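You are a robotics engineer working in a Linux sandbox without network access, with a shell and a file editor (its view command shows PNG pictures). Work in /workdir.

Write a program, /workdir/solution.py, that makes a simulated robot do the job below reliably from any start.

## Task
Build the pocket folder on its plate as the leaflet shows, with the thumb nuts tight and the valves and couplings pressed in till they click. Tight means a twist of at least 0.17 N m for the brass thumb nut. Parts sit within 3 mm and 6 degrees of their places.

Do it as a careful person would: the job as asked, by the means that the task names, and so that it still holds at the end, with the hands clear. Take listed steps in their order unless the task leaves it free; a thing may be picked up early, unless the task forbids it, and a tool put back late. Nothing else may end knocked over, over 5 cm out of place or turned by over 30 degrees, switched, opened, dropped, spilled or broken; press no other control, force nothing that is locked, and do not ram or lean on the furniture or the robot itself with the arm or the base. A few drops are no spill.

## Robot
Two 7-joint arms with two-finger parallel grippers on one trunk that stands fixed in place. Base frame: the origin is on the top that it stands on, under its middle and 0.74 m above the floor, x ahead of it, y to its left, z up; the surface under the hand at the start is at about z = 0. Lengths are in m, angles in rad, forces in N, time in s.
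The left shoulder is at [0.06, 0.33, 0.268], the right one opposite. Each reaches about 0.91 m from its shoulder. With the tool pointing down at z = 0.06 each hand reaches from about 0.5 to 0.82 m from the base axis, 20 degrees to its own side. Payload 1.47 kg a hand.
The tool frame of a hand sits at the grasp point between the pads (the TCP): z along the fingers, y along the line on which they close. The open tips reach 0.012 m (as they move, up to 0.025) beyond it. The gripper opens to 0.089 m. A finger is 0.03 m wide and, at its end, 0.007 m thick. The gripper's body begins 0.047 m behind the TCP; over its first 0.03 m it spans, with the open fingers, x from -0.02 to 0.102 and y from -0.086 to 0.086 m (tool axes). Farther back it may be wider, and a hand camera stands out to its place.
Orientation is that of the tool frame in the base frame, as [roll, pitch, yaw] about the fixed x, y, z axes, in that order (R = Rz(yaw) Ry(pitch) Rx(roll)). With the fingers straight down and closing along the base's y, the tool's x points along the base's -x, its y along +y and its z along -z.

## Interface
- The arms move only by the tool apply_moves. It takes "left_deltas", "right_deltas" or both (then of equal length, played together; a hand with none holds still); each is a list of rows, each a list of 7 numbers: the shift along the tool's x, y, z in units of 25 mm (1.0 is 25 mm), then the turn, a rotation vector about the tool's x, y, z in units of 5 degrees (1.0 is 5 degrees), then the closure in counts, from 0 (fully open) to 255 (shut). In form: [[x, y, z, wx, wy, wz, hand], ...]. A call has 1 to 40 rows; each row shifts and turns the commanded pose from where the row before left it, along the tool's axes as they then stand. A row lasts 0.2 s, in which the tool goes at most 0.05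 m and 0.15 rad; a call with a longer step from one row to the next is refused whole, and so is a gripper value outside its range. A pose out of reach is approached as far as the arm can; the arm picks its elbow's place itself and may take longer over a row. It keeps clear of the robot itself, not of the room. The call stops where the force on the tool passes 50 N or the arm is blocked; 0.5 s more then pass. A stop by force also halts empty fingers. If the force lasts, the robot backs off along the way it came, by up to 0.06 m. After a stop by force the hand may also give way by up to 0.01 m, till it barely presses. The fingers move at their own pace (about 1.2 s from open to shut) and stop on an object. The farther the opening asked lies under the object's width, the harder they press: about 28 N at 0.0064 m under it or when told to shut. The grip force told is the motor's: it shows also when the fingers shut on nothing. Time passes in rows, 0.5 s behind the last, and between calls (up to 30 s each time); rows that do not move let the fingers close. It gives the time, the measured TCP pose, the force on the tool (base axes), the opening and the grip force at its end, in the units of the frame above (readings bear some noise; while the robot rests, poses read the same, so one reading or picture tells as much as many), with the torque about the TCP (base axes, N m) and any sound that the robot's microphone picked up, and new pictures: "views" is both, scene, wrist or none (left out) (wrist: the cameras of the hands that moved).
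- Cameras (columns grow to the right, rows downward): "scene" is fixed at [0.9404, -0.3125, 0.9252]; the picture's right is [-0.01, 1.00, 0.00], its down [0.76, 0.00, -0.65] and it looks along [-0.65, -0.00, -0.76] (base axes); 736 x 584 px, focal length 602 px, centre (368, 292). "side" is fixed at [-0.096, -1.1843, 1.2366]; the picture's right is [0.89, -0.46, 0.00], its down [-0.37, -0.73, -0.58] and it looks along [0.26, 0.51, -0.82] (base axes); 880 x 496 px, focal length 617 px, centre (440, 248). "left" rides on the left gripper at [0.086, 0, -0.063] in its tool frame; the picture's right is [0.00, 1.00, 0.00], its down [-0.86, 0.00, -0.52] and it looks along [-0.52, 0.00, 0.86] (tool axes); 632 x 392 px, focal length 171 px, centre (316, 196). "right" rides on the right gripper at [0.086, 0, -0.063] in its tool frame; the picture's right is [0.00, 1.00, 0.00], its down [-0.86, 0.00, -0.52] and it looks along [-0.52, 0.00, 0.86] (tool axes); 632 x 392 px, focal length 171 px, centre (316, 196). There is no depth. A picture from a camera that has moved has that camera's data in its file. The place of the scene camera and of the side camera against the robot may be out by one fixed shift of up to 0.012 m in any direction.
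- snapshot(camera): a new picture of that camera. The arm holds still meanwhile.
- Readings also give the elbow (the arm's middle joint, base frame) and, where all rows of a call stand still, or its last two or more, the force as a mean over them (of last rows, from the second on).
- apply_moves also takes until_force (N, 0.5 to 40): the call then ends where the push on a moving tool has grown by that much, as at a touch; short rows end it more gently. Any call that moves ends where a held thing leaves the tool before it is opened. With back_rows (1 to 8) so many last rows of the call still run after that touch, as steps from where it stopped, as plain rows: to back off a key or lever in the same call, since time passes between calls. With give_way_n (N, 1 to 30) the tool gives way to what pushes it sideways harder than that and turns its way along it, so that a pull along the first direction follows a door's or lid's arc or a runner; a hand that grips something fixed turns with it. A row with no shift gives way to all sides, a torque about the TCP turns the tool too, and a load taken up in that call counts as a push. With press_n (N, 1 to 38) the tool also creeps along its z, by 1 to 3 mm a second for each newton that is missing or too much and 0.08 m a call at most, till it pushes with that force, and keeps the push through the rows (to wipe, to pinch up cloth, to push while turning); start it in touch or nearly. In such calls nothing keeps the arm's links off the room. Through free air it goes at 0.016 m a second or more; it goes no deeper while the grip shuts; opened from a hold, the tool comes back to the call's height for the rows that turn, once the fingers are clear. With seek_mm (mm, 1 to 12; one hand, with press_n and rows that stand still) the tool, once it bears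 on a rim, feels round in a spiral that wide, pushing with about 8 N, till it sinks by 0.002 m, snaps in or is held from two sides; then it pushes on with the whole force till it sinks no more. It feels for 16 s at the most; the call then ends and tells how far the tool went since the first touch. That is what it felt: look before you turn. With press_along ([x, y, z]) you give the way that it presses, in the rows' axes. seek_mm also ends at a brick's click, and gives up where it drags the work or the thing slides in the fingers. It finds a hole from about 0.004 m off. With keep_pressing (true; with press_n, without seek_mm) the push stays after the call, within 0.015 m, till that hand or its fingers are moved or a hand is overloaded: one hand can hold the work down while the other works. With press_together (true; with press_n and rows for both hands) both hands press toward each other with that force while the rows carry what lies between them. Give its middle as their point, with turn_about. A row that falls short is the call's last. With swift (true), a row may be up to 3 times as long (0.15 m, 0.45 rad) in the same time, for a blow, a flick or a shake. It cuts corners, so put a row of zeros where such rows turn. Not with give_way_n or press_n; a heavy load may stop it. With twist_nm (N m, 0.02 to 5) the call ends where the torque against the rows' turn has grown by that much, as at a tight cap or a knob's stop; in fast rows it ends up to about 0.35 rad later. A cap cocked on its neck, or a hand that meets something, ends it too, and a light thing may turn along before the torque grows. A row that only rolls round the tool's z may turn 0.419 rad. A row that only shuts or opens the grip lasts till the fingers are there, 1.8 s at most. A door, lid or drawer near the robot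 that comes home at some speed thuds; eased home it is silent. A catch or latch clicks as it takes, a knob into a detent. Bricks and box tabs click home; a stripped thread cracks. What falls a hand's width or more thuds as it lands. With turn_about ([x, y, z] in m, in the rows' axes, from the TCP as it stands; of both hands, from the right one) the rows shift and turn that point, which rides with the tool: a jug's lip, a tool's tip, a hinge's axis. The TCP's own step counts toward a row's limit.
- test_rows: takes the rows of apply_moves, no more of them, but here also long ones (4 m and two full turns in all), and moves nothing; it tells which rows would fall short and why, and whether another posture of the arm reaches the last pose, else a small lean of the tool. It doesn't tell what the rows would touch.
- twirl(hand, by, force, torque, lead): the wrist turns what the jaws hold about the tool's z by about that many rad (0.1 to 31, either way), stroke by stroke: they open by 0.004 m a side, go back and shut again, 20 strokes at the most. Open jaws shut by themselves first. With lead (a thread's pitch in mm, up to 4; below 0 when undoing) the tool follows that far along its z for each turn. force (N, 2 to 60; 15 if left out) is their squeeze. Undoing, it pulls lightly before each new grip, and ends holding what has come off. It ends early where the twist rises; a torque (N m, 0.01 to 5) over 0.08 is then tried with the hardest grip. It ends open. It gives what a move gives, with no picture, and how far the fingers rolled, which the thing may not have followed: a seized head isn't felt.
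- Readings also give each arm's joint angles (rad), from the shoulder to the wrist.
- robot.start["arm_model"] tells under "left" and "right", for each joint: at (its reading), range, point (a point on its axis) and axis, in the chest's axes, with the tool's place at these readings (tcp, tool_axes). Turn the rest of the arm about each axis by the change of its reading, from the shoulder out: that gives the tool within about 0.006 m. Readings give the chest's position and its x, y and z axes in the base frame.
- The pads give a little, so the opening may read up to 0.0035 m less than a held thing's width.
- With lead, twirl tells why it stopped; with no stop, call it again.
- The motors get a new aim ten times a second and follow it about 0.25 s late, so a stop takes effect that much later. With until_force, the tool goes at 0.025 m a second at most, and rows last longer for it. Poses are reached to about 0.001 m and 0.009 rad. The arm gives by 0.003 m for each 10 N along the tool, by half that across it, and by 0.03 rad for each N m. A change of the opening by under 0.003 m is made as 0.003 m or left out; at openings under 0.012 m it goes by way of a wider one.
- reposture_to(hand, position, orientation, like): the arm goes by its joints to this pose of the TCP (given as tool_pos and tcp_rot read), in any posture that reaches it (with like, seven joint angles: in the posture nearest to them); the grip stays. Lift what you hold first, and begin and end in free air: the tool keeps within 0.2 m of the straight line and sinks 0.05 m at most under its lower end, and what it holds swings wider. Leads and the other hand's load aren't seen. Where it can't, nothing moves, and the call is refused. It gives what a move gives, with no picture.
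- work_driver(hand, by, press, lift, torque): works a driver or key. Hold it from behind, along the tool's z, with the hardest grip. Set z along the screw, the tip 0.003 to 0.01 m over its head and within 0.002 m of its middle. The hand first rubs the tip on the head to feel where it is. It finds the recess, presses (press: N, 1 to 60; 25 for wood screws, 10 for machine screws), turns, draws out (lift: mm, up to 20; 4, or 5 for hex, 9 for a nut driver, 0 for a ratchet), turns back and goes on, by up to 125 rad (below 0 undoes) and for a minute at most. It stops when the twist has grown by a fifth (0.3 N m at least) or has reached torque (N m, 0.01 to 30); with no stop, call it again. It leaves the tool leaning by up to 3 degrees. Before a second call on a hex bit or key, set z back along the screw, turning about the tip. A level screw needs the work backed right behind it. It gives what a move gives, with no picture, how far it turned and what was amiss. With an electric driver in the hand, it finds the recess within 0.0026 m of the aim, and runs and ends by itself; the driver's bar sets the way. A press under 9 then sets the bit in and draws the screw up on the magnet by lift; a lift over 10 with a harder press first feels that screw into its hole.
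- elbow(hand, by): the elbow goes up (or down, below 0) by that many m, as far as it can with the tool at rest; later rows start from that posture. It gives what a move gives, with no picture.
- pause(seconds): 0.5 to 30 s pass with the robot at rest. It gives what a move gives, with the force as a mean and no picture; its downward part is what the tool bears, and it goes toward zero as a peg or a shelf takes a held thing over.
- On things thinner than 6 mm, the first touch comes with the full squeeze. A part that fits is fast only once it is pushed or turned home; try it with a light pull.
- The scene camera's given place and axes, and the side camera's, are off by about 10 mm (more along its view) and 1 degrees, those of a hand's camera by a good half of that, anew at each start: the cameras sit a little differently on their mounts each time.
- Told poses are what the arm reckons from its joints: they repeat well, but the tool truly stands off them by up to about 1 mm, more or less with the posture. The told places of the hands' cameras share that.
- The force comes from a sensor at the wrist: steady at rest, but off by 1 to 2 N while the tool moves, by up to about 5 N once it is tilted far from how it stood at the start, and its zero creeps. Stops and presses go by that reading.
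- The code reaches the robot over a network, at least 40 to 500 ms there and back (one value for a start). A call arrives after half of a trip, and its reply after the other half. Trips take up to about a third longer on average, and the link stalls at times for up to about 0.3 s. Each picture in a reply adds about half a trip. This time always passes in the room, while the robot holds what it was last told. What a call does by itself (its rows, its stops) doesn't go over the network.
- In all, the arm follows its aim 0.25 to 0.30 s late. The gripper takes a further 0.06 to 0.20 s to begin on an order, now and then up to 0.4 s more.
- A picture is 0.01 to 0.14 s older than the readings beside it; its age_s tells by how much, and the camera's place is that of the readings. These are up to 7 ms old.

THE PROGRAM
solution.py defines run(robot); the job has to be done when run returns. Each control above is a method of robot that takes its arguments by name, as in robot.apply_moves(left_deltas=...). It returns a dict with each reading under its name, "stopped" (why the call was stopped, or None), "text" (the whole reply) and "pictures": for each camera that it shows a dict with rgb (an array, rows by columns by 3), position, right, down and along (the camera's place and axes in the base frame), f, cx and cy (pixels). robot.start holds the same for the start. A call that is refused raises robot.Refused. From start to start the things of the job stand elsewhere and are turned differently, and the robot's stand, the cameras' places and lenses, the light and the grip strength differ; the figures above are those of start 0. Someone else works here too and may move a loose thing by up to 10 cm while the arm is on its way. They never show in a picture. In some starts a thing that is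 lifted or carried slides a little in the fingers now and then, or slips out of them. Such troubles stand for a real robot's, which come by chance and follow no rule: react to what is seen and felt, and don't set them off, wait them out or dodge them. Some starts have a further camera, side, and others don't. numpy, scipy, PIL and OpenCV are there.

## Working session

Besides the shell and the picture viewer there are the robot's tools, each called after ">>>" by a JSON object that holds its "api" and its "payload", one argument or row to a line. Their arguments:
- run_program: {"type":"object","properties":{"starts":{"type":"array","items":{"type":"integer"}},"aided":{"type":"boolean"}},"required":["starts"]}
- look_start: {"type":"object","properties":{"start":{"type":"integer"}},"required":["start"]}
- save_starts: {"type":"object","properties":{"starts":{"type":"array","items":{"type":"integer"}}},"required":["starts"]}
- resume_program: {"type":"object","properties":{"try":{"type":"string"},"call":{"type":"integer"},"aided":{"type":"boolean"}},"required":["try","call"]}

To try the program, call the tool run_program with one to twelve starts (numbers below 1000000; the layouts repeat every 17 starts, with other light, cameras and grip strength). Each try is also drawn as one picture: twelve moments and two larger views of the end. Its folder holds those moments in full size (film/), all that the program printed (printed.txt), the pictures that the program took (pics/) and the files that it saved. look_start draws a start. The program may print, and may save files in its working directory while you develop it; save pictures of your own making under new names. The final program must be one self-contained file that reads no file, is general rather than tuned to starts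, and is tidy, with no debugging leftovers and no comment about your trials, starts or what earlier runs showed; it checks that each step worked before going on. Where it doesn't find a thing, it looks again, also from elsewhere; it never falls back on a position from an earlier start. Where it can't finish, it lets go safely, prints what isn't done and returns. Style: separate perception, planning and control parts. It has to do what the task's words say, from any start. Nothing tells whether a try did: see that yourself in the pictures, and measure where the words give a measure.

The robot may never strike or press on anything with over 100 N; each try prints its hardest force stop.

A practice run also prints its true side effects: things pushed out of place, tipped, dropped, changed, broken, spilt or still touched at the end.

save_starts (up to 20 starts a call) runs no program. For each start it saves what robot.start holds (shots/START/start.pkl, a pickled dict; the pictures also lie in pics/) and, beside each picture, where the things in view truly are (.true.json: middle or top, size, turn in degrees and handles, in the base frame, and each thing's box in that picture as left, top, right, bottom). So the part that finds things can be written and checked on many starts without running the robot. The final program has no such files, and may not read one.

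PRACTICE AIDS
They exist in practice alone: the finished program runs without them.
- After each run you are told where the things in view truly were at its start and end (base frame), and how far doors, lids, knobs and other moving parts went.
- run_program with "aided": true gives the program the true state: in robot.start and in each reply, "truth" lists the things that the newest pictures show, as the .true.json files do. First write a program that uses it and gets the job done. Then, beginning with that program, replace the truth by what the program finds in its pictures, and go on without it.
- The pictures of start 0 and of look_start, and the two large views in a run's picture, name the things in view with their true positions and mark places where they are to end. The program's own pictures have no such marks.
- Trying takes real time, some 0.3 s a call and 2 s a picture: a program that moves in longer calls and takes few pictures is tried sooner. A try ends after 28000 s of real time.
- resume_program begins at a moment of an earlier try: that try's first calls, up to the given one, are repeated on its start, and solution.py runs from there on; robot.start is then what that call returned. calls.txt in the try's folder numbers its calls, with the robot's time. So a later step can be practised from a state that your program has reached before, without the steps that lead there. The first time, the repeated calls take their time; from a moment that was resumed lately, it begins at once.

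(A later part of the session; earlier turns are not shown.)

```bash
cd /workdir && ls && wc -l src/*.py && cat solution.py && cat dev/t47.py && ls runs | tail -10 && df -h . | tail -1
```

```text
bak
data
dev
pics
runs
shots
solution.py
src
start0
   272 src/a_geometry.py
   367 src/b_models.py
   325 src/c1_views.py
   208 src/c2_things.py
   150 src/c2b_strays.py
   170 src/c3_scene.py
   115 src/d1_robot.py
   187 src/d2_paths.py
   463 src/d3_transfers.py
   201 src/e1_hand.py
   251 src/e2_rig.py
   335 src/f_fitter.py
    41 src/g_job.py
  3085 total
exec(open('/workdir/dev/hooks.py').read())
run=logged(run)
exec(open('/workdir/dev/rl.py').read())
out=[]
for d in sorted(glob.glob('/workdir/runs/0*')):
    if not os.path.exists(d+'/log.pkl') or int(d.split('/')[-1][:3])<18: continue
    try: L=pickle.load(open(d+'/log.pkl','rb'))
    except Exception as e: continue
    for r in L['views']:
        if 'state' not in r: continue
        cam=camera_pose(r['picture']); items=[(n,T,False) for n,T,*x in r['state']['loose'] if n in KN and KN[n] in PLUGS]
        if r['held'] and KN.get(r['held'][0]) in PLUGS: items.append((r['held'][0],r['tool']@r['held'][1],True))
        items=[i for i in items if 0.03<carry(inverse(cam),place_of(i[1]))[2]<0.9e-3*171]
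        if not items: continue
        r['picture']['rgb']=cv2.imdecode(r['picture']['rgb'],1); v=View(r['picture'],r['tool'],r['opening'],r['balls'],L['end']['corr'][r['side']])
        for n,T,held in items:
            k=KN[n]
            if not v.shows(carry(T,k.anchor)[None])[0] and not held: continue
            if held: T=v.tool@measure_in_hand(v,Thing(k,inverse(v.tool)@T))[1]
            else:
                t=recognise(v,k,guesses(v,k,carry(T,k.anchor),k.down),k.tones,[])
                if not t: continue
                T=t.pose
            px=v.project(carry(T,k.anchor))[0].astype(int); lo=np.maximum(px-70,0); p=dict(r['picture']); p['rgb']=p['rgb'][lo[1]:lo[1]+140,lo[0]:lo[0]+140].copy(); p['cx']-=lo[0]; p['cy']-=lo[1]
            out.append(dict(run=d[-11:],call=r['call'],n=n,T=T,held=held,args=(p,r['tool'],r['opening'],r['balls'],L['end']['corr'][r['side']]),white=v.white))
pickle.dump(out,open('/workdir/data/plugs.pkl','wb')); print(len(out),sum('coup' in o['n'] for o in out),sum('coup' in o['n'] and o['held'] for o in out))
034_start93
034_start95
035_start95
036_start95
037_start100
037_start101
037_start95
037_start97
037_start98
037_start99
/dev/vda        252G  3.7G   78G   5% /
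```

```bash
cd /workdir && cat src/c2_things.py
```

```text
# For each tone: its strength in a colour, the size of its patches, and the least that counts.
TONES = {
    "blue": (lambda r, g, b: (b - r) / (r + g + b + 0.3), 34 * MM, 0.1),
    "red": (lambda r, g, b: (r - g - np.abs(g - b)) / (r + g + b + 0.3), 18 * MM, 0.05),
    "green": (lambda r, g, b: (g - np.maximum(r, b)) / (r + g + b + 0.3), 18 * MM, 0.04),
    "wood": (lambda r, g, b: np.minimum((r - b) / (r + g + b + 0.3), 0.1), 90 * MM, 0.04),
    "dark": (lambda r, g, b: -np.log(np.maximum(r, np.maximum(g, b)) + 0.2), 28 * MM, 0.2),
    "brass": (lambda r, g, b: (np.minimum(r, g) - b) / (r + g + b + 0.3), 24 * MM, 0.04),
    "light": (lambda r, g, b: np.log((r + g + b) / 3 + 0.1), 13 * MM, 0.035),
}


def patches(colours, known, grid, tone, explained=False):
    """The middles of the patches of a tone in a picture from above, the strongest first."""
    strength, size, least = TONES[tone]
    cells = size / grid.cell
    image = cv2.GaussianBlur(strength(*np.moveaxis(colours, 2, 0)).astype(np.float32), None, 0.7)
    image[~known] = strength(1.0, 1.0, 1.0)
    image = cv2.morphologyEx(image, cv2.MORPH_TOPHAT, np.ones((int(cells) * 2 + 1,) * 2))
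    image = cv2.GaussianBlur(image * (known > explained), None, cells / 3.2)
    peaks = (image == ndimage.maximum_filter(image, int(cells / 2) * 2 + 1)) & (image > least) & known
    return grid.points[peaks][np.argsort(-image[peaks])].astype(float)


def search_steps(view, kind, spot, reach):
    """The coarseness at which to search for a thing at a spot, and the shifts to be tried."""
    pixel = view.pixel_size(spot)
    level = int(np.clip(np.log2(kind.shape.radius / pixel / 12), 0, 2))
    step = pixel * 2 ** level
    count = np.ceil(reach / step)
    return lattice(*[np.arange(-count, count + 1) * step] * 2), level


def yaws_of(kind, down, step=7.5 * DEG):
    return [0.0] if kind.is_round and abs(down[2]) > 0.99 else np.arange(0, 2 * np.pi, step)


def guesses(view, kind, spot, down, floor=0.0, slack=7 * MM):
    """The likeliest poses of a thing whose anchor shows at a spot, with one of its directions down."""
    shifts, level = search_steps(view, kind, spot, max(slack, 0.65 * length(kind.core - kind.anchor).max()))
    rest = kind.resting(down)
    height = floor + carry(rest, kind.anchor)[2]
    x, y, _ = spot + (view.eye - spot) * (height - spot[2]) / (view.eye[2] - spot[2])
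    poses = [planar(x, y, yaw, floor) @ rest for yaw in yaws_of(kind, down)]
    scores = search(view, kind.shape, poses, shifts, level)
    best = scores.max(1)
    tops = np.flatnonzero((best == ndimage.maximum_filter1d(best, 7, mode="wrap"))
                          & (best > max(0.27, 0.75 * best.max())))
    return [shift(shifts[scores[i].argmax()]) @ poses[i] for i in tops[np.argsort(-best[tops])][:3]]


def is_bare(colours):
    """Which of these colours may be the table's."""
    return (colours.min(-1) > 0.6) & (colours.min(-1) > 0.85 * colours.max(-1))


def stands_out(view, thing, tone, others):
    """Whether a thing's core has the tone and what lies round it has not."""
    outward = np.c_[circle(1, corners=16), np.zeros(16)]
    corners = carry(thing.pose, thing.shape.corners)
    drop = (view.eye[2] - corners[:, 2].min() - MM) / (view.eye[2] - corners[:, 2:])
    shadow = view.eye + (corners - view.eye) * drop
    ring = shadow[(outward @ shadow.T).argmax(1)] + 5 * MM * outward
    along = np.r_[0, np.cumsum(length(np.roll(ring, -1, 0) - ring))]
    ring = np.column_stack([np.interp(np.arange(32) / 32 * along[-1], along[:-1], column,
                                      period=along[-1]) for column in ring.T])
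    ring = ring[view.shows(ring)]
    for other in others:
        ring = ring[~other.hides(view.eye, ring)]
    core = carry(thing.pose, thing.kind.core)
    core = core[view.shows(core)]
    if len(ring) < 8 or len(core) < 4:
        return False
    around, inside = view.colours_at(ring), view.colours_at(core)
    strength, _, least = TONES[tone]
    own = np.percentile(strength(*inside.T), 30)
    return (own > max(np.median(strength(*around.T)), strength(0.8, 0.8, 0.8)) + 0.7 * least
            and own > np.percentile(strength(*around.T), 85) and is_bare(around).mean() > 0.5)


def lying_play(kind, pose):
    """How a thing may be off on the table; a round one that stands has no turn to be found."""
    return ON_TABLE * (1, 1, 1, 1, 1, 1e-3 if kind.is_round and abs(pose[2, 2]) > 0.9 else 1)


def end_over_end(plug, pose):
    """The pose of a plug whose body is in the same place, with the stem at its other end."""
    return pose @ shift((0, 0, 2 * plug.anchor[2])) @ turn(X, np.pi)


def right_way_round(view, plug, pose, others):
    """A plug's pose or its reverse.  A valve is judged by the edges that only one of the two shows."""
    def merit(pose, rival):
        outline = Outline(view, plug.shape, pose, others)
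        if plug is not VALVE:
            return outline.evidence()
        beyond = view.eye + 1.5 * (carry(pose, outline.local) - view.eye)
        own = ~Body(plug.shape, rival).hides(view.eye, beyond, view.pixel_size(place_of(pose)) / 2)
        weights = outline.weights[own]
        return np.sqrt(outline.snap(1).contrasts[own]) @ weights / (weights.sum() + 1e-9)

    reverse = fit([view], plug.shape, end_over_end(plug, pose), others=others)
    return pose if merit(pose, reverse) >= merit(reverse, pose) else reverse


# For the things that look much alike from both ends: the tone of a ring on top that tells
# the ends apart, points on that ring, and the half turn that swaps the ends.
RINGS = {MANIFOLD: ("red", MANIFOLD.core, turn(Z, np.pi)),
         CYLINDER: ("brass", _ring(4.6, 33, 30) * MM, planar(32 * MM, 0, np.pi))}


def by_its_ring(views, kind, pose):
    """The same pose, or its reverse where only that has the coloured ring in the right place."""
    views = [view for view in views if unit(view.eye - place_of(pose)) @ pose[:3, 2] > 0.5]
    if kind not in RINGS or not views:
        return pose
    tone, ring, half_turn = RINGS[kind]
    right, reversed_ = (np.mean([TONES[tone][0](*view.colours_at(carry(each, ring)).T) for view in views])
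                        for each in (pose, pose @ half_turn))
    return fit(views, kind.shape, pose @ half_turn, ON_TABLE) if reversed_ > right + 0.05 else pose


def recognise(view, kind, poses, tones, others):
    """The thing that shows at one of the poses, or None."""
    if not poses:
        return None
    evidence, pose = best_fit(view, kind.shape, poses, freedom=lying_play(kind, poses[0]),
                              others=others)
    if kind in PLUGS and evidence > kind.chance:
        pose = right_way_round(view, kind, pose, others)
    outline = Outline(view, kind.shape, pose, others)
    thing = Thing(kind, pose, evidence, view.pixel_size(carry(pose, kind.anchor)),
                  outline.weights.sum() * (evidence - kind.chance))
    if kind in PLUGS and abs(unit(view.eye - thing.middle) @ pose[:3, 2]) > 0.55:
        thing.inspected = False
    if evidence > kind.chance and outline.share > 0.55 \
            and any(stands_out(view, thing, tone, others) for tone in tones):
        return thing
    return None


def covers(eye, body, thing):
    """Whether a body takes the place of a thing's core, as seen from the eye."""
    return body.hides(eye, carry(thing.pose, thing.kind.core)).sum() >= 2


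def detect(view, fixtures, low=TableGrid.LOW, high=TableGrid.HIGH):
    """The loose things that a view shows within a rectangle of the table."""
    grid = TableGrid(2 * MM, 10 * MM, low, high)
    colours, known = view.from_above(grid)
    table = cv2.blur((is_bare(colours) & known).astype(np.float32), (75, 75)) \
        > 0.3 * cv2.blur(known.astype(np.float32), (75, 75))
    found = []
    for tone in TONES:
        spots = patches(colours, known & table, grid, tone)
        spots = spots[(view.pixel_size(spots) < 3.2 * MM) & (view.slant(spots) < 58 * DEG)]
        others = fixtures + [thing for thing in found if thing.evidence > thing.kind.chance + 0.12]
        for body in others:
            spots = spots[~body.hides(view.eye, spots - 3 * MM * Z, 1.5 * MM)]
        for spot, kind in itertools.product(spots[:10], KINDS):
            if tone in kind.tones:
                thing = recognise(view, kind, guesses(view, kind, spot, kind.down), [tone], others)
                found += [thing] if thing else []
    kept = []
    for thing in sorted(found, key=lambda thing: -thing.support):
        if not any(covers(view.eye, body, thing) for body in kept + fixtures) \
                and not any(covers(view.eye, thing, other) for other in kept):
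            kept.append(thing)
    return kept


def measure_in_hand(view, held):
    """The pose of a held thing in the tool's frame; it may have slid or swung between the pads.

    A picture doesn't tell how far off a small round thing is, so that may only slide along its axis.
    """
    small = held.kind.is_round
    axes = shift(carry(held.pose, held.kind.centre) * small) @ turn(Y, np.arctan2(*held.pose[[0, 2], 2]))

    def refined(start, along, swing):
        freedom = np.array([0.1 if small else along, 0.2, along, 0.2, swing, 0.4]) * (MM, MM, MM, DEG, DEG, DEG)
        pose = fit([view], held.shape, view.tool @ start, freedom, view.tool @ axes)
        swung = length(np.cross(pose[:3, 2], (view.tool @ held.pose)[:3, 2]))
        return Outline(view, held.shape, pose).evidence() - 0.4 * swung * small, inverse(view.tool) @ pose

    slips = [(0, 0, 0), (0, 4, 0), (0, -4, 0), (0, 8, 0), (0, 0, 12), (0, 0, -12), (4, 0, 0), (-4, 0, 0)]
    starts = [axes @ shift((x * MM, 0, z * MM)) @ turn(Y, swing * DEG) @ inverse(axes) @ held.pose
              for x, z, swing in slips if not (x and small)]
    if held.kind in PLUGS:
        starts.append(end_over_end(held.kind, held.pose))
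    evidence, pose = refined(held.pose, 0.4, 0.5)
    best, slid = max((refined(start, 3, 8) for start in starts), key=lambda pair: pair[0])
    return (best, slid) if best > evidence + 0.06 else (evidence, pose)


def measure_seated(view, body, others):
    """The pose of a body that sits on its pins, where it has a little play."""
    play = np.array([0.7 * MM, 0.7 * MM, 0.1 * MM, 0.05 * DEG, 0.05 * DEG, 0.7 * DEG])
    return fit([view], body.shape, body.pose, play, others=others, reaches=(2.5, 1.5))


def stands_at(view, thing, others, rivals):
    """Whether a view bears out a thing's pose, and not one of the rival poses much better."""
    evidences = [Outline(view, thing.shape, measure_seated(view, Body(thing.shape, pose), others),
                         others).evidence() for pose in [thing.pose] + rivals]
    return evidences[0] > max(0.7 * thing.kind.chance, max(evidences) - 0.06)
```

```bash
cd /workdir && cat src/f_fitter.py src/g_job.py
```

```text
class Fitter:
    """Takes parts up and brings them home; checks each step, and starts over where it fails."""

    TRIES = 14
    SEATED = 2.2 * MM
    THREAD, PITCH, TIGHT = 6 * MM, 1 * MM, 0.25
    MOUTH, DETENT = 3.5 * MM, 4.7 * MM
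    NUDGE, HELD_PUSH, FULL_PUSH = 9, 24, 41

    def __init__(self, rig):
        self.rig, self.scene, self.planner = rig, rig.scene, rig.planner

    def fit(self, kind, base, offset):
        """Brings a part of a kind to its seat on a base, and gives it as it sits there."""
        for _ in range(self.TRIES):
            goals = spins(kind, base.pose @ offset)
            move = self._plan(kind, goals)
            known = [thing for thing in self.scene.certain() if thing is not move.thing]
            try:
                if isinstance(move, Shove):
                    self._shove(move)
                    self.rig.retrieve(kind, known)
                elif move.goals is goals:
                    return self._install(self._take(move), base, goals)
                else:
                    self._lay_down(self._take(move), move.goals)
            except Setback as setback:
                print(f"{kind.name}: {setback}")
                lost = self.clear_hands() or setback
                if isinstance(lost, Lost):
                    self.rig.retrieve(kind, known, lost.guess)
                elif move.thing in self.scene.loose and not move.thing.lies_as_usual:
                    self.rig.retrieve(kind, known, move.thing)
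                else:
                    self.rig.look_round()
        raise Hopeless(f"a {kind.name} could not be fitted")

    def _plan(self, kind, goals):
        """The next move; where there is none, it looks for more parts, each time more closely."""
        rig, scene = self.rig, self.scene
        rig.search([kind], rig.last_spot, enough=len(scene.at_hand(kind)))
        for height in (0.24, 0.19, None, None):
            move = self.planner.next_move(scene.sure(kind), goals, rig.postures)
            if move:
                return move
            self.planner.failures.clear()
            scene.forget_seen()
            if len(scene.sure(kind)) == scene.wanted(kind):
                for thing in scene.sure(kind):
                    rig.retrieve(kind, [other for other in scene.certain() if other is not thing], thing)
            elif height:
                rig.search([kind], rig.last_spot, height=height, enough=len(scene.sure(kind)) + 1)
            else:
                rig.retrieve(kind, scene.certain(), radius=0.4)
        raise Hopeless(f"no {kind.name} was found that can be taken")

    def _go_to(self, thing, station):
        """Brings a hand to the hover over a loose thing, and takes a last look at that."""
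        hand = self.rig.use(station.side)
        hand.set_opening(station.approach.opening)
        self.rig.last_spot = thing.middle
        self.rig.arrive(hand, [station])
        if not self.scene.confirm(self.rig.view(hand), thing):
            raise (Setback if thing.lies_as_usual else Lost)("it doesn't lie where it was seen")
        return hand

    def _shove(self, shove):
        """Pushes a thing gently along with the shut fingertips."""
        thing, seen, station = shove.thing, shove.thing.middle, shove.station
        hand = self._go_to(thing, station)
        if length(thing.middle - seen) > 3 * MM:
            raise Setback("it lies otherwise than it seemed")
        self.planner.note_failure(hand.side, station.low)
        hand.reach(station.approach.pose, until_force=hand.TOUCH)
        self.scene.forget(thing)
        hand.touch(shift(shove.way) @ station.approach.pose)
        hand.move(shift(HOVER * Z - 0.1 * shove.way) @ hand.aim)
        self.rig.lift(hand)
        self.rig.last_spot = seen + shove.way

    def _take(self, transfer):
        """Picks a thing up, and gives the hand that holds it."""
        thing, grip, station = transfer.thing, transfer.grip, transfer.station
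        hand = self._go_to(thing, station)
        approach = approach_to_take(thing, grip, self.scene.obstacles(but=thing))
        if not approach or distance_between(approach.pose, station.approach.pose) > 0.015:
            if not approach:
                self.planner.note_failure(hand.side, station.low)
            raise Setback("it lies otherwise than it seemed")
        hover = shift(approach.back) @ approach.pose
        hand.set_opening(approach.opening)
        try:
            hand.reach(hover)
            hand.reach(approach.pose, until_force=hand.TOUCH + 2)
            hand.grasp(thing.kind, grip, approach.pose)
        except Setback as setback:
            self.planner.note_failure(hand.side, station.low, for_good=isinstance(setback, Barred))
            hand.set_opening(approach.opening)
            hand.move(hover)
            raise
        self.scene.loose.remove(thing)
        hand.reach(hover)
        self.rig.lift(hand)
        return hand

    def _bring(self, hand, goals, leeways=(0,)):
        """Carries the held thing to a hover over one of the goals, and gives that goal."""
        for leeway in leeways:
            stations = self.planner.placings(hand.side, hand.held, hand.held_width,
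                                             [raised(goal, leeway) for goal in goals], hand.joints)
            if stations:
                return raised(self.rig.arrive(hand, stations).approach.pose @ hand.held.pose, -leeway)
        raise Setback("it can't be brought to its place as it is held")

    def _line_up(self, hand, goal, base=None):
        """Measures the held thing and its base anew, and holds it just over its goal."""
        view, held = self.rig.view(hand), hand.held
        evidence, pose = measure_in_hand(view, held)
        if evidence > 0.7 * held.kind.chance:
            held.pose = pose
        if base in self.scene.fitted:
            others = self.scene.bodies(but=base) + [Body(held.shape, hand.load_pose)]
            pose = measure_seated(view, base, others)
            goal, base.pose = pose @ inverse(base.pose) @ goal, pose
        grip = Grip(0, inverse(held.pose), hand.held_width)
        started = raised(goal, self.DETENT if held.kind in PLUGS else 0)
        if base and not approaches_to_leave(held.kind, grip, [started], self.scene.obstacles(), -MM):
            raise Setback("it has slid too far in the fingers")
        hand.reach(hand.pose_for(raised(goal, held.kind.entry + 5 * MM if base else 0.015)))
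        return goal

    @staticmethod
    def _lower(hand, goal):
        """Lowers the held thing till it touches, and tells how high over its goal it stands."""
        hand.touch(raised(hand.aim, goal[2, 3] - (hand.aim @ hand.held.pose)[2, 3] - 2.5 * MM))
        return hand.load_pose[2, 3] - goal[2, 3]

    def _leave(self, hand):
        hand.let_go(hand.held_width + RELEASE)
        hand.move(raised(hand.aim, HOVER))

    def _lay_down(self, hand, goals):
        kind = hand.held.kind
        goal = self._line_up(hand, self._bring(hand, goals, (0, DROP, 2 * DROP, 3 * DROP)))
        self._lower(hand, goal)
        left = Thing(kind, unspun(kind, goal))
        thing = Thing(kind, settled(left, self.scene.floors))
        self.scene.adopt(thing)
        self._leave(hand)
        shows = left.lies_as_usual and self.scene.confirm(self.rig.view(hand), thing)
        self.rig.lift(hand, max(TRAVEL_HEIGHT, thing.top + 0.02))
        if not shows:
            raise Lost("it has been laid down and must be looked at anew", thing)

    def _install(self, hand, base, goals):
        kind = hand.held.kind
        goal = self._bring(hand, goals)
        for attempt in range(2 if kind in PLUGS else 3):
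            goal = self._line_up(hand, goal, base)
            if self._find_hole(hand, goal) if kind in PLUGS else self._find_pins(hand, goal, attempt):
                break
            hand.move(hand.pose_for(raised(goal, hand.load_pose[2, 3] - goal[2, 3] + 3 * MM)))
            hand.reach(hand.pose_for(raised(goal, kind.entry + 0.02)))
        else:
            raise Setback("it doesn't go into its place")
        thing = Thing(kind, goal)
        if kind in PLUGS:
            self._plug_in(hand, thing)
        else:
            self._leave(hand)
            self._verify(hand, Thing(kind, raised(goal, self.THREAD)) if kind is NUT else thing)
            self.scene.fitted.append(thing)
        return thing

    def _find_pins(self, hand, goal, attempt):
        """Brings the held thing down onto its pins; tells whether it went there."""
        kind = hand.held.kind
        home = self.SEATED + (self.THREAD if kind is NUT else 0)
        height = self._lower(hand, goal)
        for _ in range(2):
            if home < height < kind.entry + 3 * MM:
                hand.feel_round((3 + attempt) * MM)
                height = self._lower(hand, goal)
        return height < home

    def _find_hole(self, hand, goal):
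        """Tries the held plug at its hole and close round it; tells whether its stem went in."""
        entry = hand.held.kind.entry
        ring = circle(1.6 * MM, corners=6)[[3, 0, 2, 4, 1, 5]]
        for x, y in np.vstack([(0, 0), ring, 2 * ring[:2]]):
            hand.reach(hand.pose_for(shift((x, y, entry + 4 * MM)) @ goal))
            if self._lower(hand, goal) > entry + 3 * MM:
                return False
            if hand.load_pose[2, 3] - goal[2, 3] > entry - self.MOUTH:
                hand.push(self.NUDGE, hand.pose_for(raised(goal, self.DETENT))[2, 3])
            if hand.load_pose[2, 3] - goal[2, 3] < entry - self.MOUTH:
                return True
        return False

    def _plug_in(self, hand, plug):
        """Pushes a plug home as it is held, or where the grip is too weak for that, from above."""
        self.scene.fitted.append(plug)
        try:
            clicked = hand.push(self.HELD_PUSH, hand.pose_for(raised(plug.pose, -MM))[2, 3])
        except Lost:
            clicked = False
        self._leave(hand)
        self.rig.lift(hand)
        used = []
        for _ in range(0 if clicked else 5):
            try:
                if self._press_home(plug, used):
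                    return
            except Lost:
                self.scene.fitted.remove(plug)
                raise
            except Setback as setback:
                print(f"{plug.kind.name}: {setback}")
        if not clicked:
            raise Hopeless(f"a {plug.kind.name} stands in its hole but doesn't click")

    def _press_home(self, plug, used):
        """Takes a plug that stands in its hole by the neck and pushes; tells whether it is home.

        The fingers set it straight as they shut, so they come from another side each time.
        """
        kind, opening = plug.kind, 32 * MM
        height = kind.shoulder + tip_reach(kind.neck) - tip_reach(opening)
        self.rig.lift(self.rig.hands[self.rig.active])
        stations = self.planner.overheads(plug, height, opening, self.rig.postures)
        if not stations:
            raise Hopeless(f"no hand can press the {kind.name} in")
        stations.sort(key=lambda station: station.cost + 3 * sum(
            (station.approach.pose[:3, 1] @ axis) ** 2 for axis in used[-1:]))
        hand = self.rig.use(stations[0].side)
        hand.set_opening(opening)
        home = self.rig.arrive(hand, [each for each in stations if each.side == hand.side]).approach.pose
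        used.append(home[:3, 1])
        try:
            for height in (self.DETENT + 2 * MM, kind.entry):
                hand.set_opening(opening)
                hand.reach(raised(home, height), until_force=hand.TOUCH)
                if hand.shut_on(kind.neck) < kind.neck + 2 * MM:
                    break
            if hand.opening < kind.neck - 4 * MM:
                raise Lost("it doesn't stand in its hole")
            clicked = hand.push(self.FULL_PUSH, home[2, 3] - 1.5 * MM)
            return clicked or -MM < hand.pose[2, 3] - home[2, 3] < 2.2 * MM
        finally:
            hand.set_opening(opening)
            hand.move(raised(home, HOVER))

    def _verify(self, hand, thing):
        """Makes sure with a picture, or with a second one from above, that a thing sits in place."""
        rivals = [raised(thing.pose, height) for height in (5 * MM, thing.kind.entry)]
        rivals.append(thing.pose @ turn(Z, np.pi))
        view = self.rig.view(hand)
        self.rig.lift(hand)
        if not stands_at(view, thing, self.scene.bodies(), rivals):
            view = self.rig.look_at(thing.middle, 0.16)
            if view and not stands_at(view, thing, self.scene.bodies(), rivals):
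                raise Lost("it doesn't show in its place", thing)

    def tighten(self, nut):
        """Screws down a nut that sits on its stud."""
        top = self.THREAD
        for _ in range(4):
            try:
                options = self.planner.turnings(nut, self.rig.postures)
                if not options:
                    raise Hopeless("no hand can turn the nut")
                station, roll = options[0]
                hand = self.rig.use(station.side)
                hand.set_opening(station.approach.opening)
                self.rig.arrive(hand, [station])
                top = self._turn_till_tight(hand, station.approach, roll, top)
                hand.move(raised(hand.aim, HOVER))
                return self._verify(hand, nut)
            except Setback as setback:
                print(f"thumb nut: {setback}")
                self.planner.note_failure(station.side, station.low, for_good=True)
                self.clear_hands()
        raise Hopeless("a thumb nut could not be tightened")

    def _turn_till_tight(self, hand, approach, roll, top):
        """Turns stroke by stroke, following the thread down, till the twist has risen twice."""
        def pose(angle, height):
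            return raised(approach.pose, height) @ turn(Z, angle)

        hand.reach(pose(0, top), until_force=hand.TOUCH + 2)
        stops, fall = 0, self.PITCH * roll / np.pi
        for _ in range(int(2 * self.THREAD / fall)):
            hand.roll(pose(-roll, top))
            if distance_between(hand.pose, pose(-roll, top)) > 1.5 * MM:
                hand.reach(pose(-roll, top))
            hand.squeeze(NUT_WIDTH)
            top = max(top - fall, 0)
            stops = 0 if hand.roll(pose(roll, top), twist_nm=self.TIGHT) else stops + 1
            hand.set_opening(approach.opening)
            if stops == 2:
                return top
        raise Setback("it doesn't come up tight")

    def clear_hands(self):
        """Lays down what is held and lifts the hands clear; gives the loss if that goes wrong."""
        self.rig.last_spot = place_of(self.rig.hands[self.rig.active].pose)
        for hand in self.rig.hands.values():
            try:
                self.rig.lift(hand)
                if hand.held:
                    self._put_away(hand)
            except Lost as lost:
                print(lost)
                self.rig.last_spot = place_of(hand.pose)
                self.clear_hands()
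                return lost
        return None

    def _put_away(self, hand):
        """Lays the held thing in the open, as usual if it can; else it is set down where it is."""
        kind = hand.held.kind
        for down in [kind.down] + kind.ends + kind.likely_faces:
            for places in self.planner.resting_places(kind, down):
                try:
                    return self._lay_down(hand, [place @ rest for place in places for rest in kind.rests(down)])
                except Lost:
                    raise
                except Setback:
                    self.rig.lift(hand)
        hand.touch(raised(hand.aim, -Body(kind.shape, hand.load_pose).floor))
        guess = Thing(kind, hand.load_pose)
        self._leave(hand)
        raise Lost(f"the {kind.name} had to be set down where it was", guess)


# =============================================================================
# The job
# =============================================================================

# A step names the part, its seat, and the earlier step whose part bears that seat.
Step = namedtuple("Step", "name kind seat base", defaults=[None])

STEPS = [Step("the template", TEMPLATE, TEMPLATE_SEAT)]
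STEPS += [Step(f"bar {i + 1}", kind, BAR_SEATS[i])
          for kind, i in ((LONG_BAR, 0), (LONG_BAR, 3), (SHORT_BAR, 1), (SHORT_BAR, 2))]
STEPS += [Step(f"cylinder {i + 1}", CYLINDER, seat) for i, seat in enumerate(CYLINDER_SEATS)]
STEPS += [Step(f"thumb nut {i + 1}", NUT, seat @ NUT_SEAT) for i, seat in enumerate(CYLINDER_SEATS)]
STEPS += [Step(f"valve {i + 1}", VALVE, VALVE_SEAT, f"cylinder {i + 1}") for i in range(4)]
STEPS += [Step("the manifold", MANIFOLD, MANIFOLD_SEAT),
          Step("the red coupling", RED_COUPLING, RED_SEAT, "the manifold"),
          Step("the green coupling", GREEN_COUPLING, GREEN_SEAT, "the manifold")]


def run(robot):
    rig = Rig(robot)
    fitter, done = Fitter(rig), {}
    try:
        rig.find_fixtures()
        rig.search(KINDS, rig.scene.plate.middle)
        for step in STEPS:
            thing = fitter.fit(step.kind, done.get(step.base, rig.scene.plate), step.seat)
            if step.kind is NUT:
                fitter.tighten(thing)
            done[step.name] = thing
    except (Setback, Hopeless) as trouble:
        print(f"Stopped: {trouble}.")
    try:
        fitter.clear_hands()
        for hand in rig.hands.values():
            rig.park(hand)
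    except Setback as setback:
        print(f"The arms stay where they are: {setback}.")
    missing = [step.name for step in STEPS if step.name not in done]
    print(f"Not done: {', '.join(missing)}." if missing else "The folder is built.")
```

```bash
cd /workdir && cat src/e2_rig.py; cat dev/rl.py; grep -n -i -B2 -A14 "def coupling\|COUPLING\b\|VALVE =" src/b_models.py | sed -n 1,140p
```

```text
class Rig:
    """Both arms among the things: travels, looks, and keeps the scene up to date."""

    LOOKING_TILTS, CLOSE_TILTS = np.array([31, 10, 50]) * DEG, np.array([-10, 0]) * DEG

    def __init__(self, robot):
        self.robot, readings = robot, dict(robot.start)
        self.hands = {side: Hand(robot, side, readings) for side in SIDES}
        self.scene = Scene([hand.arm.shoulder for hand in self.hands.values()])
        self.planner = Planner(self.scene, {side: hand.arm for side, hand in self.hands.items()},
                               self.postures)
        self.active, self.last_spot = "left", np.array([0.3, 0, 0])

    @property
    def postures(self):
        return {side: hand.joints for side, hand in self.hands.items()}

    def travel(self, hand, goals):
        """Goes by the joints to the first of the postures to which a way is found."""
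        space = self.planner.space(hand.side, hand.opening, self.scene.obstacles(),
                                   hand.held and hand.held.boxes, self.postures[OTHER[hand.side]])
        self._back_away(hand, space)
        for (patience, steps_back), (index, goal) in itertools.product(((40, 0), (150, 12), (1500, 12)),
                                                                       enumerate(goals[:4])):
            for variant in range(2 if patience < 1000 else 3):
                path = PathPlanner(space, hand.joints, goal).plan(patience, variant, hand.trail[:steps_back])
                if path and self._follow(hand, path):
                    return index
        for goal in goals[:4]:
            self.planner.note_failure(hand.side, goal)
        raise Setback(f"the {hand.side} arm found no way")

    def _back_away(self, hand, space):
        """Draws a hand back from the other arm where it is too close to it for travelling."""
        for _ in range(3):
            room = space.arm_room(hand.joints)[0]
            goal = shift(0.03 * self.planner.away_from_other(hand.side, hand.aim)) @ hand.aim
            if room < 0 and room < space.arm_room(hand.joints, shy=0)[0] \
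                    and space.tool_room(goal)[0] > PathPlanner.TOOL_MARGIN:
                hand.move(goal)

    def _follow(self, hand, path, splits=3):
        """Goes through the postures, by halves where a step is refused; tells whether it got there."""
        for joints in path:
            try:
                if hand.go_by_joints(joints)["stopped"]:
                    raise Setback(f"the {hand.side} arm was stopped on its way")
            except self.robot.Refused:
                if not (splits and self._follow(hand, [(hand.joints + joints) / 2, joints], splits - 1)):
                    return False
            if not hand.arm.alike(hand.joints, joints):
                return False
        return True

    def lift(self, hand, height=TRAVEL_HEIGHT):
        """Rises straight up till the gripper and its load are so high over the table."""
        boxes = Boxes.joined([gripper(hand.opening).boxes] + ([hand.held.boxes] if hand.held else []))
        missing = height - boxes.at(hand.pose).floors().min()
        if missing > 5 * MM:
            hand.move(raised(hand.aim, missing))

    def arrive(self, hand, stations):
        """Brings a hand to the hover of the first station to which a way is found."""
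        station = stations[self.travel(hand, [station.joints for station in stations])]
        try:
            hand.reach(shift(station.approach.back) @ station.approach.pose)
        except Setback as setback:
            self.planner.note_failure(hand.side, station.low, for_good=isinstance(setback, Barred))
            raise
        return station

    def park(self, hand):
        parked = self.planner.parked[hand.side]
        if not hand.arm.alike(hand.joints, parked):
            self.travel(hand, [parked])

    def use(self, side):
        """Gives a hand, with the other one out of its way."""
        self.park(self.hands[OTHER[side]])
        self.active = side
        return self.hands[side]

    def view(self, hand):
        other = self.hands[OTHER[hand.side]]
        own = arm_balls(hand.arm, hand.joints)[np.flatnonzero(BALL_LINK < 5)]
        balls = np.vstack([MAST_BALLS, own, arm_balls(other.arm, other.joints)])
        return View(hand.picture(), hand.pose, hand.opening, balls, hand.correction)

    def look(self, side, spot, distance, yaws=ALL_YAWS, tilts=LOOKING_TILTS, overhead=False):
        """A view of a spot from about that far, or None where the arm can't get there."""
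        hand = self.hands[side]
        goals = self.planner.lookouts(side, hand.opening, hand.mount, np.asarray(spot, float),
                                      distance, hand.joints, yaws, tilts, overhead)
        try:
            if goals:
                self.travel(self.use(side), goals)
                hand.move(hand.aim)
                return self.view(hand)
        except Setback as setback:
            print(f"no view: {setback}")
        return None

    def look_at(self, spot, distance, **options):
        """A view of a spot with whichever hand can take it, or None."""
        side = self.planner.nearer_side(spot + 0.05 * SIDES[self.active] * Y)
        for side, farther in itertools.product((side, OTHER[side]), (1, 1.25)):
            view = self.look(side, spot, distance * farther, **options)
            if view:
                return view
        return None

    def look_round(self):
        view = self.look_at(self.last_spot * (1, 1, 0), 0.2)
        if view:
            self.scene.observe(view)

    def inspect(self, thing):
        """Looks at a thing from as close by as the fingers allow."""
        view = self.look_at(thing.middle, 0.115, tilts=self.CLOSE_TILTS, overhead=True) \
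            or self.look_at(thing.middle, 0.19)
        if view:
            self.scene.observe(view)
        thing.inspected = True
        if not self.scene.is_sure(thing):
            self.scene.forget(thing)

    def find_fixtures(self):
        """Finds the plate and the leaflet from high up, and calibrates both cameras on the plate."""
        for hand in self.hands.values():
            self.lift(hand, 0.36)
        self.planner.parked = self.postures
        plate, view = self._locate_plate()
        self.scene.plate = Body(PLATE, plate)
        self.planner.choose_parking()
        side = self.planner.nearer_side(place_of(plate))
        leaflet = self._locate_leaflet(side, plate, view)
        self.scene.leaflet = Body(LEAFLET, leaflet @ shift((-0.02, 0, 0)))
        self.planner.floor = PARTS_HEIGHT
        views = self._calibrate(side, plate_is_known=False)
        leaflet = self.scene.plate.pose @ inverse(plate) @ leaflet
        self.scene.leaflet.pose = refine_leaflet(views, leaflet)
        views += self._calibrate(OTHER[side], plate_is_known=True)
        for view in views:
            self.scene.observe(view)

    def _locate_plate(self):
        ahead = np.array([0, -30, 30, -60, 60]) * DEG
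        for x, y in ((0.38, 0.15), (0.38, -0.15), (0.33, 0.42), (0.33, -0.42), (0.5, 0), (0.25, 0)):
            view = self.look("left" if y >= 0 else "right", (x, y, 0), 0.48, ahead)
            evidence, plate = find_plate(view) if view else (0, None)
            if evidence > 0.6:
                return plate, view
        raise Setback("the plate was not found")

    def _locate_leaflet(self, side, plate, view):
        ahead = heading(plate[:3, 0]) + np.array([0, -30, 30, -60, 60]) * DEG
        for x, y in ((0.08, 0), (0.08, 0.1), (0.08, -0.1), (0, 0)):
            evidence, leaflet = find_leaflet([view], plate) if view else (0, None)
            if evidence > 0.7 and Outline(view, LEAFLET, leaflet).share > 0.6:
                return leaflet
            view = self.look(side, carry(plate, (x, y, 0)), 0.48, ahead)
        raise Setback("the leaflet was not found")

    def _calibrate(self, side, plate_is_known):
        hand, plate, views = self.hands[side], self.scene.plate, []
        first = heading(hand.pose[:3, 0])
        for k, (distance, tilt) in enumerate(((0.27, 31), (0.2, 5), (0.25, 31), (0.19, 15), (0.24, 40),
                                              (0.3, 20), (0.22, 20), (0.26, 5))):
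            yaws = first + (72 * k + 36 * (k > 4) + np.array([0, -20, 20])) * DEG
            view = self.look(side, plate.middle, distance, yaws, np.array([tilt, 20]) * DEG)
            views += [view] if view else []
            if len(views) >= 4 and k >= 4:
                hand.correction, pose = calibrate(views, plate.pose, plate_is_known)
                if np.mean([Outline(view, PLATE, pose).evidence() for view in views]) > 0.6:
                    plate.pose = plate.pose if plate_is_known else pose
                    return views
        raise Setback(f"the {side} camera could not be calibrated on the plate")

    def search(self, kinds, centre, radius=0.63, height=0.24, enough=np.inf):
        """Looks over the unseen table round a centre till enough things of each kind are found."""
        scene = self.scene
        for _ in range(45):
            lacking = [kind for kind in kinds if len(scene.sure(kind)) < min(scene.wanted(kind), enough)]
            if not lacking:
                return True
            doubtful = [thing for kind in lacking for thing in scene.at_hand(kind)
                        if not scene.is_sure(thing)]
            complete = all(len(scene.at_hand(kind)) >= min(scene.wanted(kind), enough)
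                           for kind in lacking)
            spot = None if doubtful and complete \
                else scene.next_spot(centre, radius, SIDES[self.active])
            if spot is not None:
                view = self.look_at(spot, height)
                if view:
                    scene.observe(view)
            elif doubtful:
                here = place_of(self.hands[self.active].pose)
                self.inspect(min(doubtful, key=lambda thing: length(thing.middle - here)))
            else:
                break
        return False

    def retrieve(self, kind, known, guess=None, radius=0.2):
        """Looks farther and farther round the last spot for a part that is none of the known ones."""
        scene, tried, best = self.scene, [], None
        self.planner.floor = STRAY_HEIGHT
        scene.forget(guess)
        for guess in itertools.chain([guess] if guess else [], self._stray_guesses(kind, known, radius)):
            if all(length(guess.middle - middle) > 0.4 * kind.shape.radius for middle in tried):
                tried.append(guess.middle)
                thing = self._examine(guess, scene.fixtures + known)
                best = max(filter(None, (best, thing)), key=lambda each: each.evidence, default=None)
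                if len(tried) > 15 or (best and best.evidence > kind.proof):
                    break
        self.planner.floor = PARTS_HEIGHT
        if best and best.evidence > 0.85 * kind.proof:
            scene.adopt(best)

    def _stray_guesses(self, kind, known, radius):
        """Looks here and there, and yields what might be the part: the best guesses first."""
        scene, spot, poor = self.scene, self.last_spot * (1, 1, 0), []
        scene.forget_seen()
        for count in range(1, 25):
            view = spot is not None and self.look_at(spot, 0.21)
            if view:
                scene.observe(view)
                known[:] = [thing for thing in known if thing in scene.loose]
                yield from [thing for thing in scene.loose if thing.kind is kind and thing not in known]
                guesses = [guess for guess in strays(view, kind, scene.floors, scene.fixtures + known)
                           if scene.is_open_table(guess.middle)]
                good = [guess for guess in guesses[:2] if guess.evidence > 0.45]
                poor += guesses[len(good):]
                yield from good
            if count % 4 == 1:
                poor.sort(key=lambda guess: length(guess.middle - self.last_spot) / 3 - guess.evidence)
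                yield from poor[:2]
                del poor[:2]
            spot = scene.next_spot(self.last_spot, radius * (1 + count / 12), SIDES[self.active])

    def _examine(self, guess, others):
        """Looks at a guessed thing from three sides; gives the thing that fits the views best, or None."""
        first = heading(self.hands[self.active].pose[:3, 0])
        self.scene.suspects = [guess]
        views = [self.look_at(guess.middle, 0.17, tilts=np.array([0, 10, 25]) * DEG,
                              yaws=first + (side + np.array([0, -25, 25, -50, 50])) * DEG)
                 for side in (0, 120, 240)]
        self.scene.suspects = []
        views = [view for view in views if view]
        return examine(views, guess.kind, guess.middle, self.scene.floors, others) if views else None
# loads run logs
exec(open('/workdir/dev/data.py').read())
KN={k.name:k for k in KINDS}
def rundir(n,s=None): return sorted(glob.glob('/workdir/runs/%03d_start%s'%(n,'*' if s is None else s)))[0]
def runlog(d):
    L=pickle.load(open(d+'/log.pkl','rb')); V=[]
    for r in L['views']:
        if r['picture']['rgb'].ndim<3: r['picture']['rgb']=cv2.imdecode(r['picture']['rgb'],1)
        v=View(r['picture'],r['tool'],r['opening'],r['balls'],L['end']['corr'][r['side']]); v.__dict__.update(side=r['side'],tag=r['tag'],call=r['call'],held=r['held'],state=r['state'],truth=r.get('truth'),joints=r.get('joints')); V.append(v)
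    return L,V
def scene_of(L,st):
    arms={s:Linkage(s,L['start']) for s in SIDES}; sc=Scene([a.shoulder for a in arms.values()])
    sc.plate=Body(PLATE,st['plate']); sc.leaflet=Body(LEAFLET,st['leaflet'])
    sc.loose=[Thing(KN[n],*r) for n,*r in st['loose']]; sc.fitted=[Thing(KN[n],T) for n,T in st['fitted']]; sc.ground=list(st['ground'])
    for t in sc.loose: t.inspected=True
    return sc,arms
import json
def picview(d,n,opening=0.042):
    f=glob.glob('%s/pics/%03d_*.png'%(d,n))[0]; p=json.load(open(f[:-3]+'json')); p['rgb']=cv2.imread(f)[...,::-1].copy()
    mount=frame(np.column_stack([[0,1,0],[-0.857,0,-0.515],[-0.515,0,0.857]]),[0.086,0,-0.063])
    tool=camera_pose(p)@inverse(mount)
    return View(p,tool,opening,MAST_BALLS,np.eye(4))
131-
132-
133:def _coupling():
134-    shape = Shape(1.2).lathe([(8.7, 0), (8.7, 19.8)], corners=24, rims=(0.3, 0.3))
135-    profile = [(3, -12.2), (3.85, -11.2), (3.85, 0), (4.8, 19.8), (4.8, 25.2), (3.9, 26.3), (4.8, 28),
136-               (4, 32.4)]
137-    for i, rims in ((0, (0, None)), (1, (None, None)), (3, (None, 0.5)), (4, (None, 0.5)),
138-                    (5, (None, None)), (6, (None, 0))):
139-        shape.lathe(profile[i:i + 2], corners=16, rims=rims)
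140-    return shape.done()
141-
142-
143-def _manifold():
144-    shape = Shape(2).prism(rounded(-62, 62, -15, 15, 3), 0, 22, rims=(0, 1), weight=0.6)
145-    for x, radius in ((-20, 4.4), (20, 4.4), (-48, 3.5), (48, 5)):
146-        hole = circle(radius, (x, 0), 16)
147-        shape.mark(hole, 22).mark(hole, 0, at=UNDERSIDE)
--
304-           _all_round(9, 23.5, 2, 5.5, 7), _diameters(23.5, 4, 14) + [Handle(Z, 14, (-5, -5, 7), (5, 5, 7))],
305-           entry=11, ends=[X], is_round=True)
306:VALVE = PlugKind("valve", 4, _valve(), "light", 7, 15.7, 10.8)
307-MANIFOLD = Kind("manifold", 1, _manifold(), ["red"], _ring(8.5, -20, 22),
308-                [Site((0, 0, 13), Y, 30, 25, 7, 9)],
309-                [Handle(Y, 30, (-59, 0, 0), (59, 0, 22)), Handle(Z, 22, (-61, -14, 11), (61, 14, 11))],
310-                entry=15, ends=[X, -X])
311:RED_COUPLING, GREEN_COUPLING = (PlugKind(f"{tone} coupling", 1, _coupling(), tone, 8.7, 19.8, 9.4)
312-                                for tone in ("red", "green"))
313:PLUGS = [VALVE, RED_COUPLING, GREEN_COUPLING]
314-KINDS = [RACK, TEMPLATE, LONG_BAR, SHORT_BAR, CYLINDER, NUT, MANIFOLD] + PLUGS
315-
316-
317-class Body:
318-    """A shape at a pose."""
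319-
320-    def __init__(self, shape, pose):
321-        self.shape, self.pose = shape, pose
322-
323-    @property
324-    def middle(self):
325-        return carry(self.pose, self.shape.middle)
326-
327-    @property
```

```bash
cd /workdir && sed -i "s/        r\['picture'\]\['rgb'\]=cv2.imdecode(r\['picture'\]\['rgb'\],1); v=View/        if r['picture']['rgb'].ndim<3: r['picture']['rgb']=cv2.imdecode(r['picture']['rgb'],1)\n        v=View/" dev/t47.py && time OMP_NUM_THREADS=1 python dev/t47.py; sed -n 110,131p src/b_models.py; sed -n 225,290p src/b_models.py
```

```text
776 282 61
    shape.mark(circle(3.6, (CYLINDER_SPAN, 0), 16), 23.3, 0.6)
    shape.mark(circle(3.6, (CYLINDER_SPAN, 0), 16), -16.5, 0.6, at=UNDERSIDE)
    for hole in (circle(3.6, corners=16), circle(3.25, (33, 0), 16)):
        shape.mark(hole, 30).mark(hole, 0, at=UNDERSIDE)
    for side in (1, -1):
        shape.mark(rectangle(-2.5, 32.5, 7 * side, 22 * side), 15, 0.6, at=turn(X, side * 90 * DEG))
    return shape.mark(circle(5.75, (33, 0)), 30).done()


def _nut():
    shape = Shape(2).lathe([(7, 0), (7, 4)], rims=(0.5, 0.5))
    shape.lathe([(12.5, 4), (12.5, 14)], corners=32, rims=(0, 0.5))
    hole = circle(2.8, corners=16)
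    return shape.mark(hole, 14).mark(hole, 0, at=UNDERSIDE).done()


def _valve():
    shape = Shape().lathe([(1.5, -11), (2.4, -9.5)], corners=12, rims=(0, None), weight=0.3)
    shape.lathe([(2.4, -9.5), (2.4, 0)], corners=12, rims=(None, None))
    shape.lathe([(7, 0), (7, 15.7)], rims=(0.5, 0.5))
    return shape.lathe([(5.4, 15.7), (5.4, 24)], rims=(None, 0.3), weight=0.7).done()

        self.core, self.sites, self.handles = np.array(core) * MM, sites, handles
        self.entry, self.down, self.ends = entry * MM, down, list(ends)
        self.is_round, self.chance, self.proof = is_round, chance, 0.18 + 0.8 * chance
        self.anchor = self.core.mean(0)
        self.centre = np.average(shape.boxes.poses[:, :3, 3], 0, shape.boxes.halves.prod(1))
        self.faces = [-Z, X, Z] if is_round else [-Z, X, Z, -X, Y, -Y]
        self.likely_faces = [face for face in self.faces if np.ptp(shape.corners @ face) < 32 * MM]

    def resting(self, down):
        """The pose in which it touches the table with a direction down and its anchor at the origin."""
        pose = turn_onto(down, -Z)
        x, y, _ = carry(pose, self.anchor)
        return shift((-x, -y, -carry(pose, self.shape.corners)[:, 2].min())) @ pose

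    def rests(self, down):
        """The poses in which it rests so; a round thing on its side may be spun anyhow."""
        spun = np.arange(0, 360, 30 if self.is_round and abs(down[2]) < 0.5 else 360) * DEG
        return [self.resting(down) @ turn(Z, angle) for angle in spun]

    def slants(self):
        """The directions that may point down when it leans on something."""
        if self.is_round:
            return [turn(Y, -angle)[:3, :3] @ -Z for angle in np.arange(0, 181, 22.5) * DEG]
        steps = itertools.product((0, 0.45, -0.45, 1, -1), repeat=3)
        return [unit(step) for step in steps if np.abs(step).max() == 1 and np.abs(step).min() < 1
                and np.abs(step).sum() < 2.1]


def _row(start, end):
    return np.linspace(start, end, 6)


def _ring(radius, x, z):
    return np.c_[circle(radius, (x, 0), 6), np.full(6, z)]


def _all_round(height, *sizes):
    return [Site((0, 0, height), (x, y, 0), *sizes) for x, y in circle(1, corners=12)[:6]]


def _diameters(width, bottom, top):
    return [Handle((x, y, 0), width, (0, 0, bottom), (0, 0, top)) for x, y in circle(1, corners=12)[:6]]


def _bar_kind(name, half, hole):
    sites = [Site((0, 0, 10), Y, 22, 11, 5, 5.3), Site((0, 0, 10), X, 22, 11, 5, 5.3, 0.3)]
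    handles = [Handle(X, 22, (0, -11, 3), (0, 11, 15)), Handle(Y, 22, (-11, 0, 3), (11, 0, 15)),
               Handle(Y, 28, (4 - half, -3, 0), (half - 4, -3, 3))]
    return Kind(name, 2, _bar(half, hole), ["dark"], _row((6 - half, -7, 5), (half - 6, -7, 5)),
                sites, handles, entry=9, ends=[Y])


class PlugKind(Kind):
    """A part that lies on its side and is pushed into its hole stem first.

    On the shoulder of its body stands a narrower neck.  Sizes are given in mm.
    """

    def __init__(self, name, count, shape, tone, radius, shoulder, neck):
        least, most = shape.corners[:, 2].min() / MM, shape.corners[:, 2].max() / MM
        sites = [Site((0, 0, shoulder / 2), Y, 2 * radius, shoulder / 2, radius - 1.5, radius - 1.5),
                 Site((0, 0, (least + most) / 2), Z, most - least, 2, 5, 5, 3)]
        core = _row((-0.57 * radius, 0, 0.25 * shoulder), (-0.57 * radius, 0, 0.75 * shoulder))
        handles = _diameters(2 * radius, 0, shoulder) \
            + [Handle(Z, most - least, (-0.8, -0.8, (least + most) / 2), (0.8, 0.8, (least + most) / 2))]
        super().__init__(name, count, shape, [tone], core, sites, handles, -least, X, is_round=True,
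real	1m10.462s
user	1m6.146s
sys	0m3.366s
```

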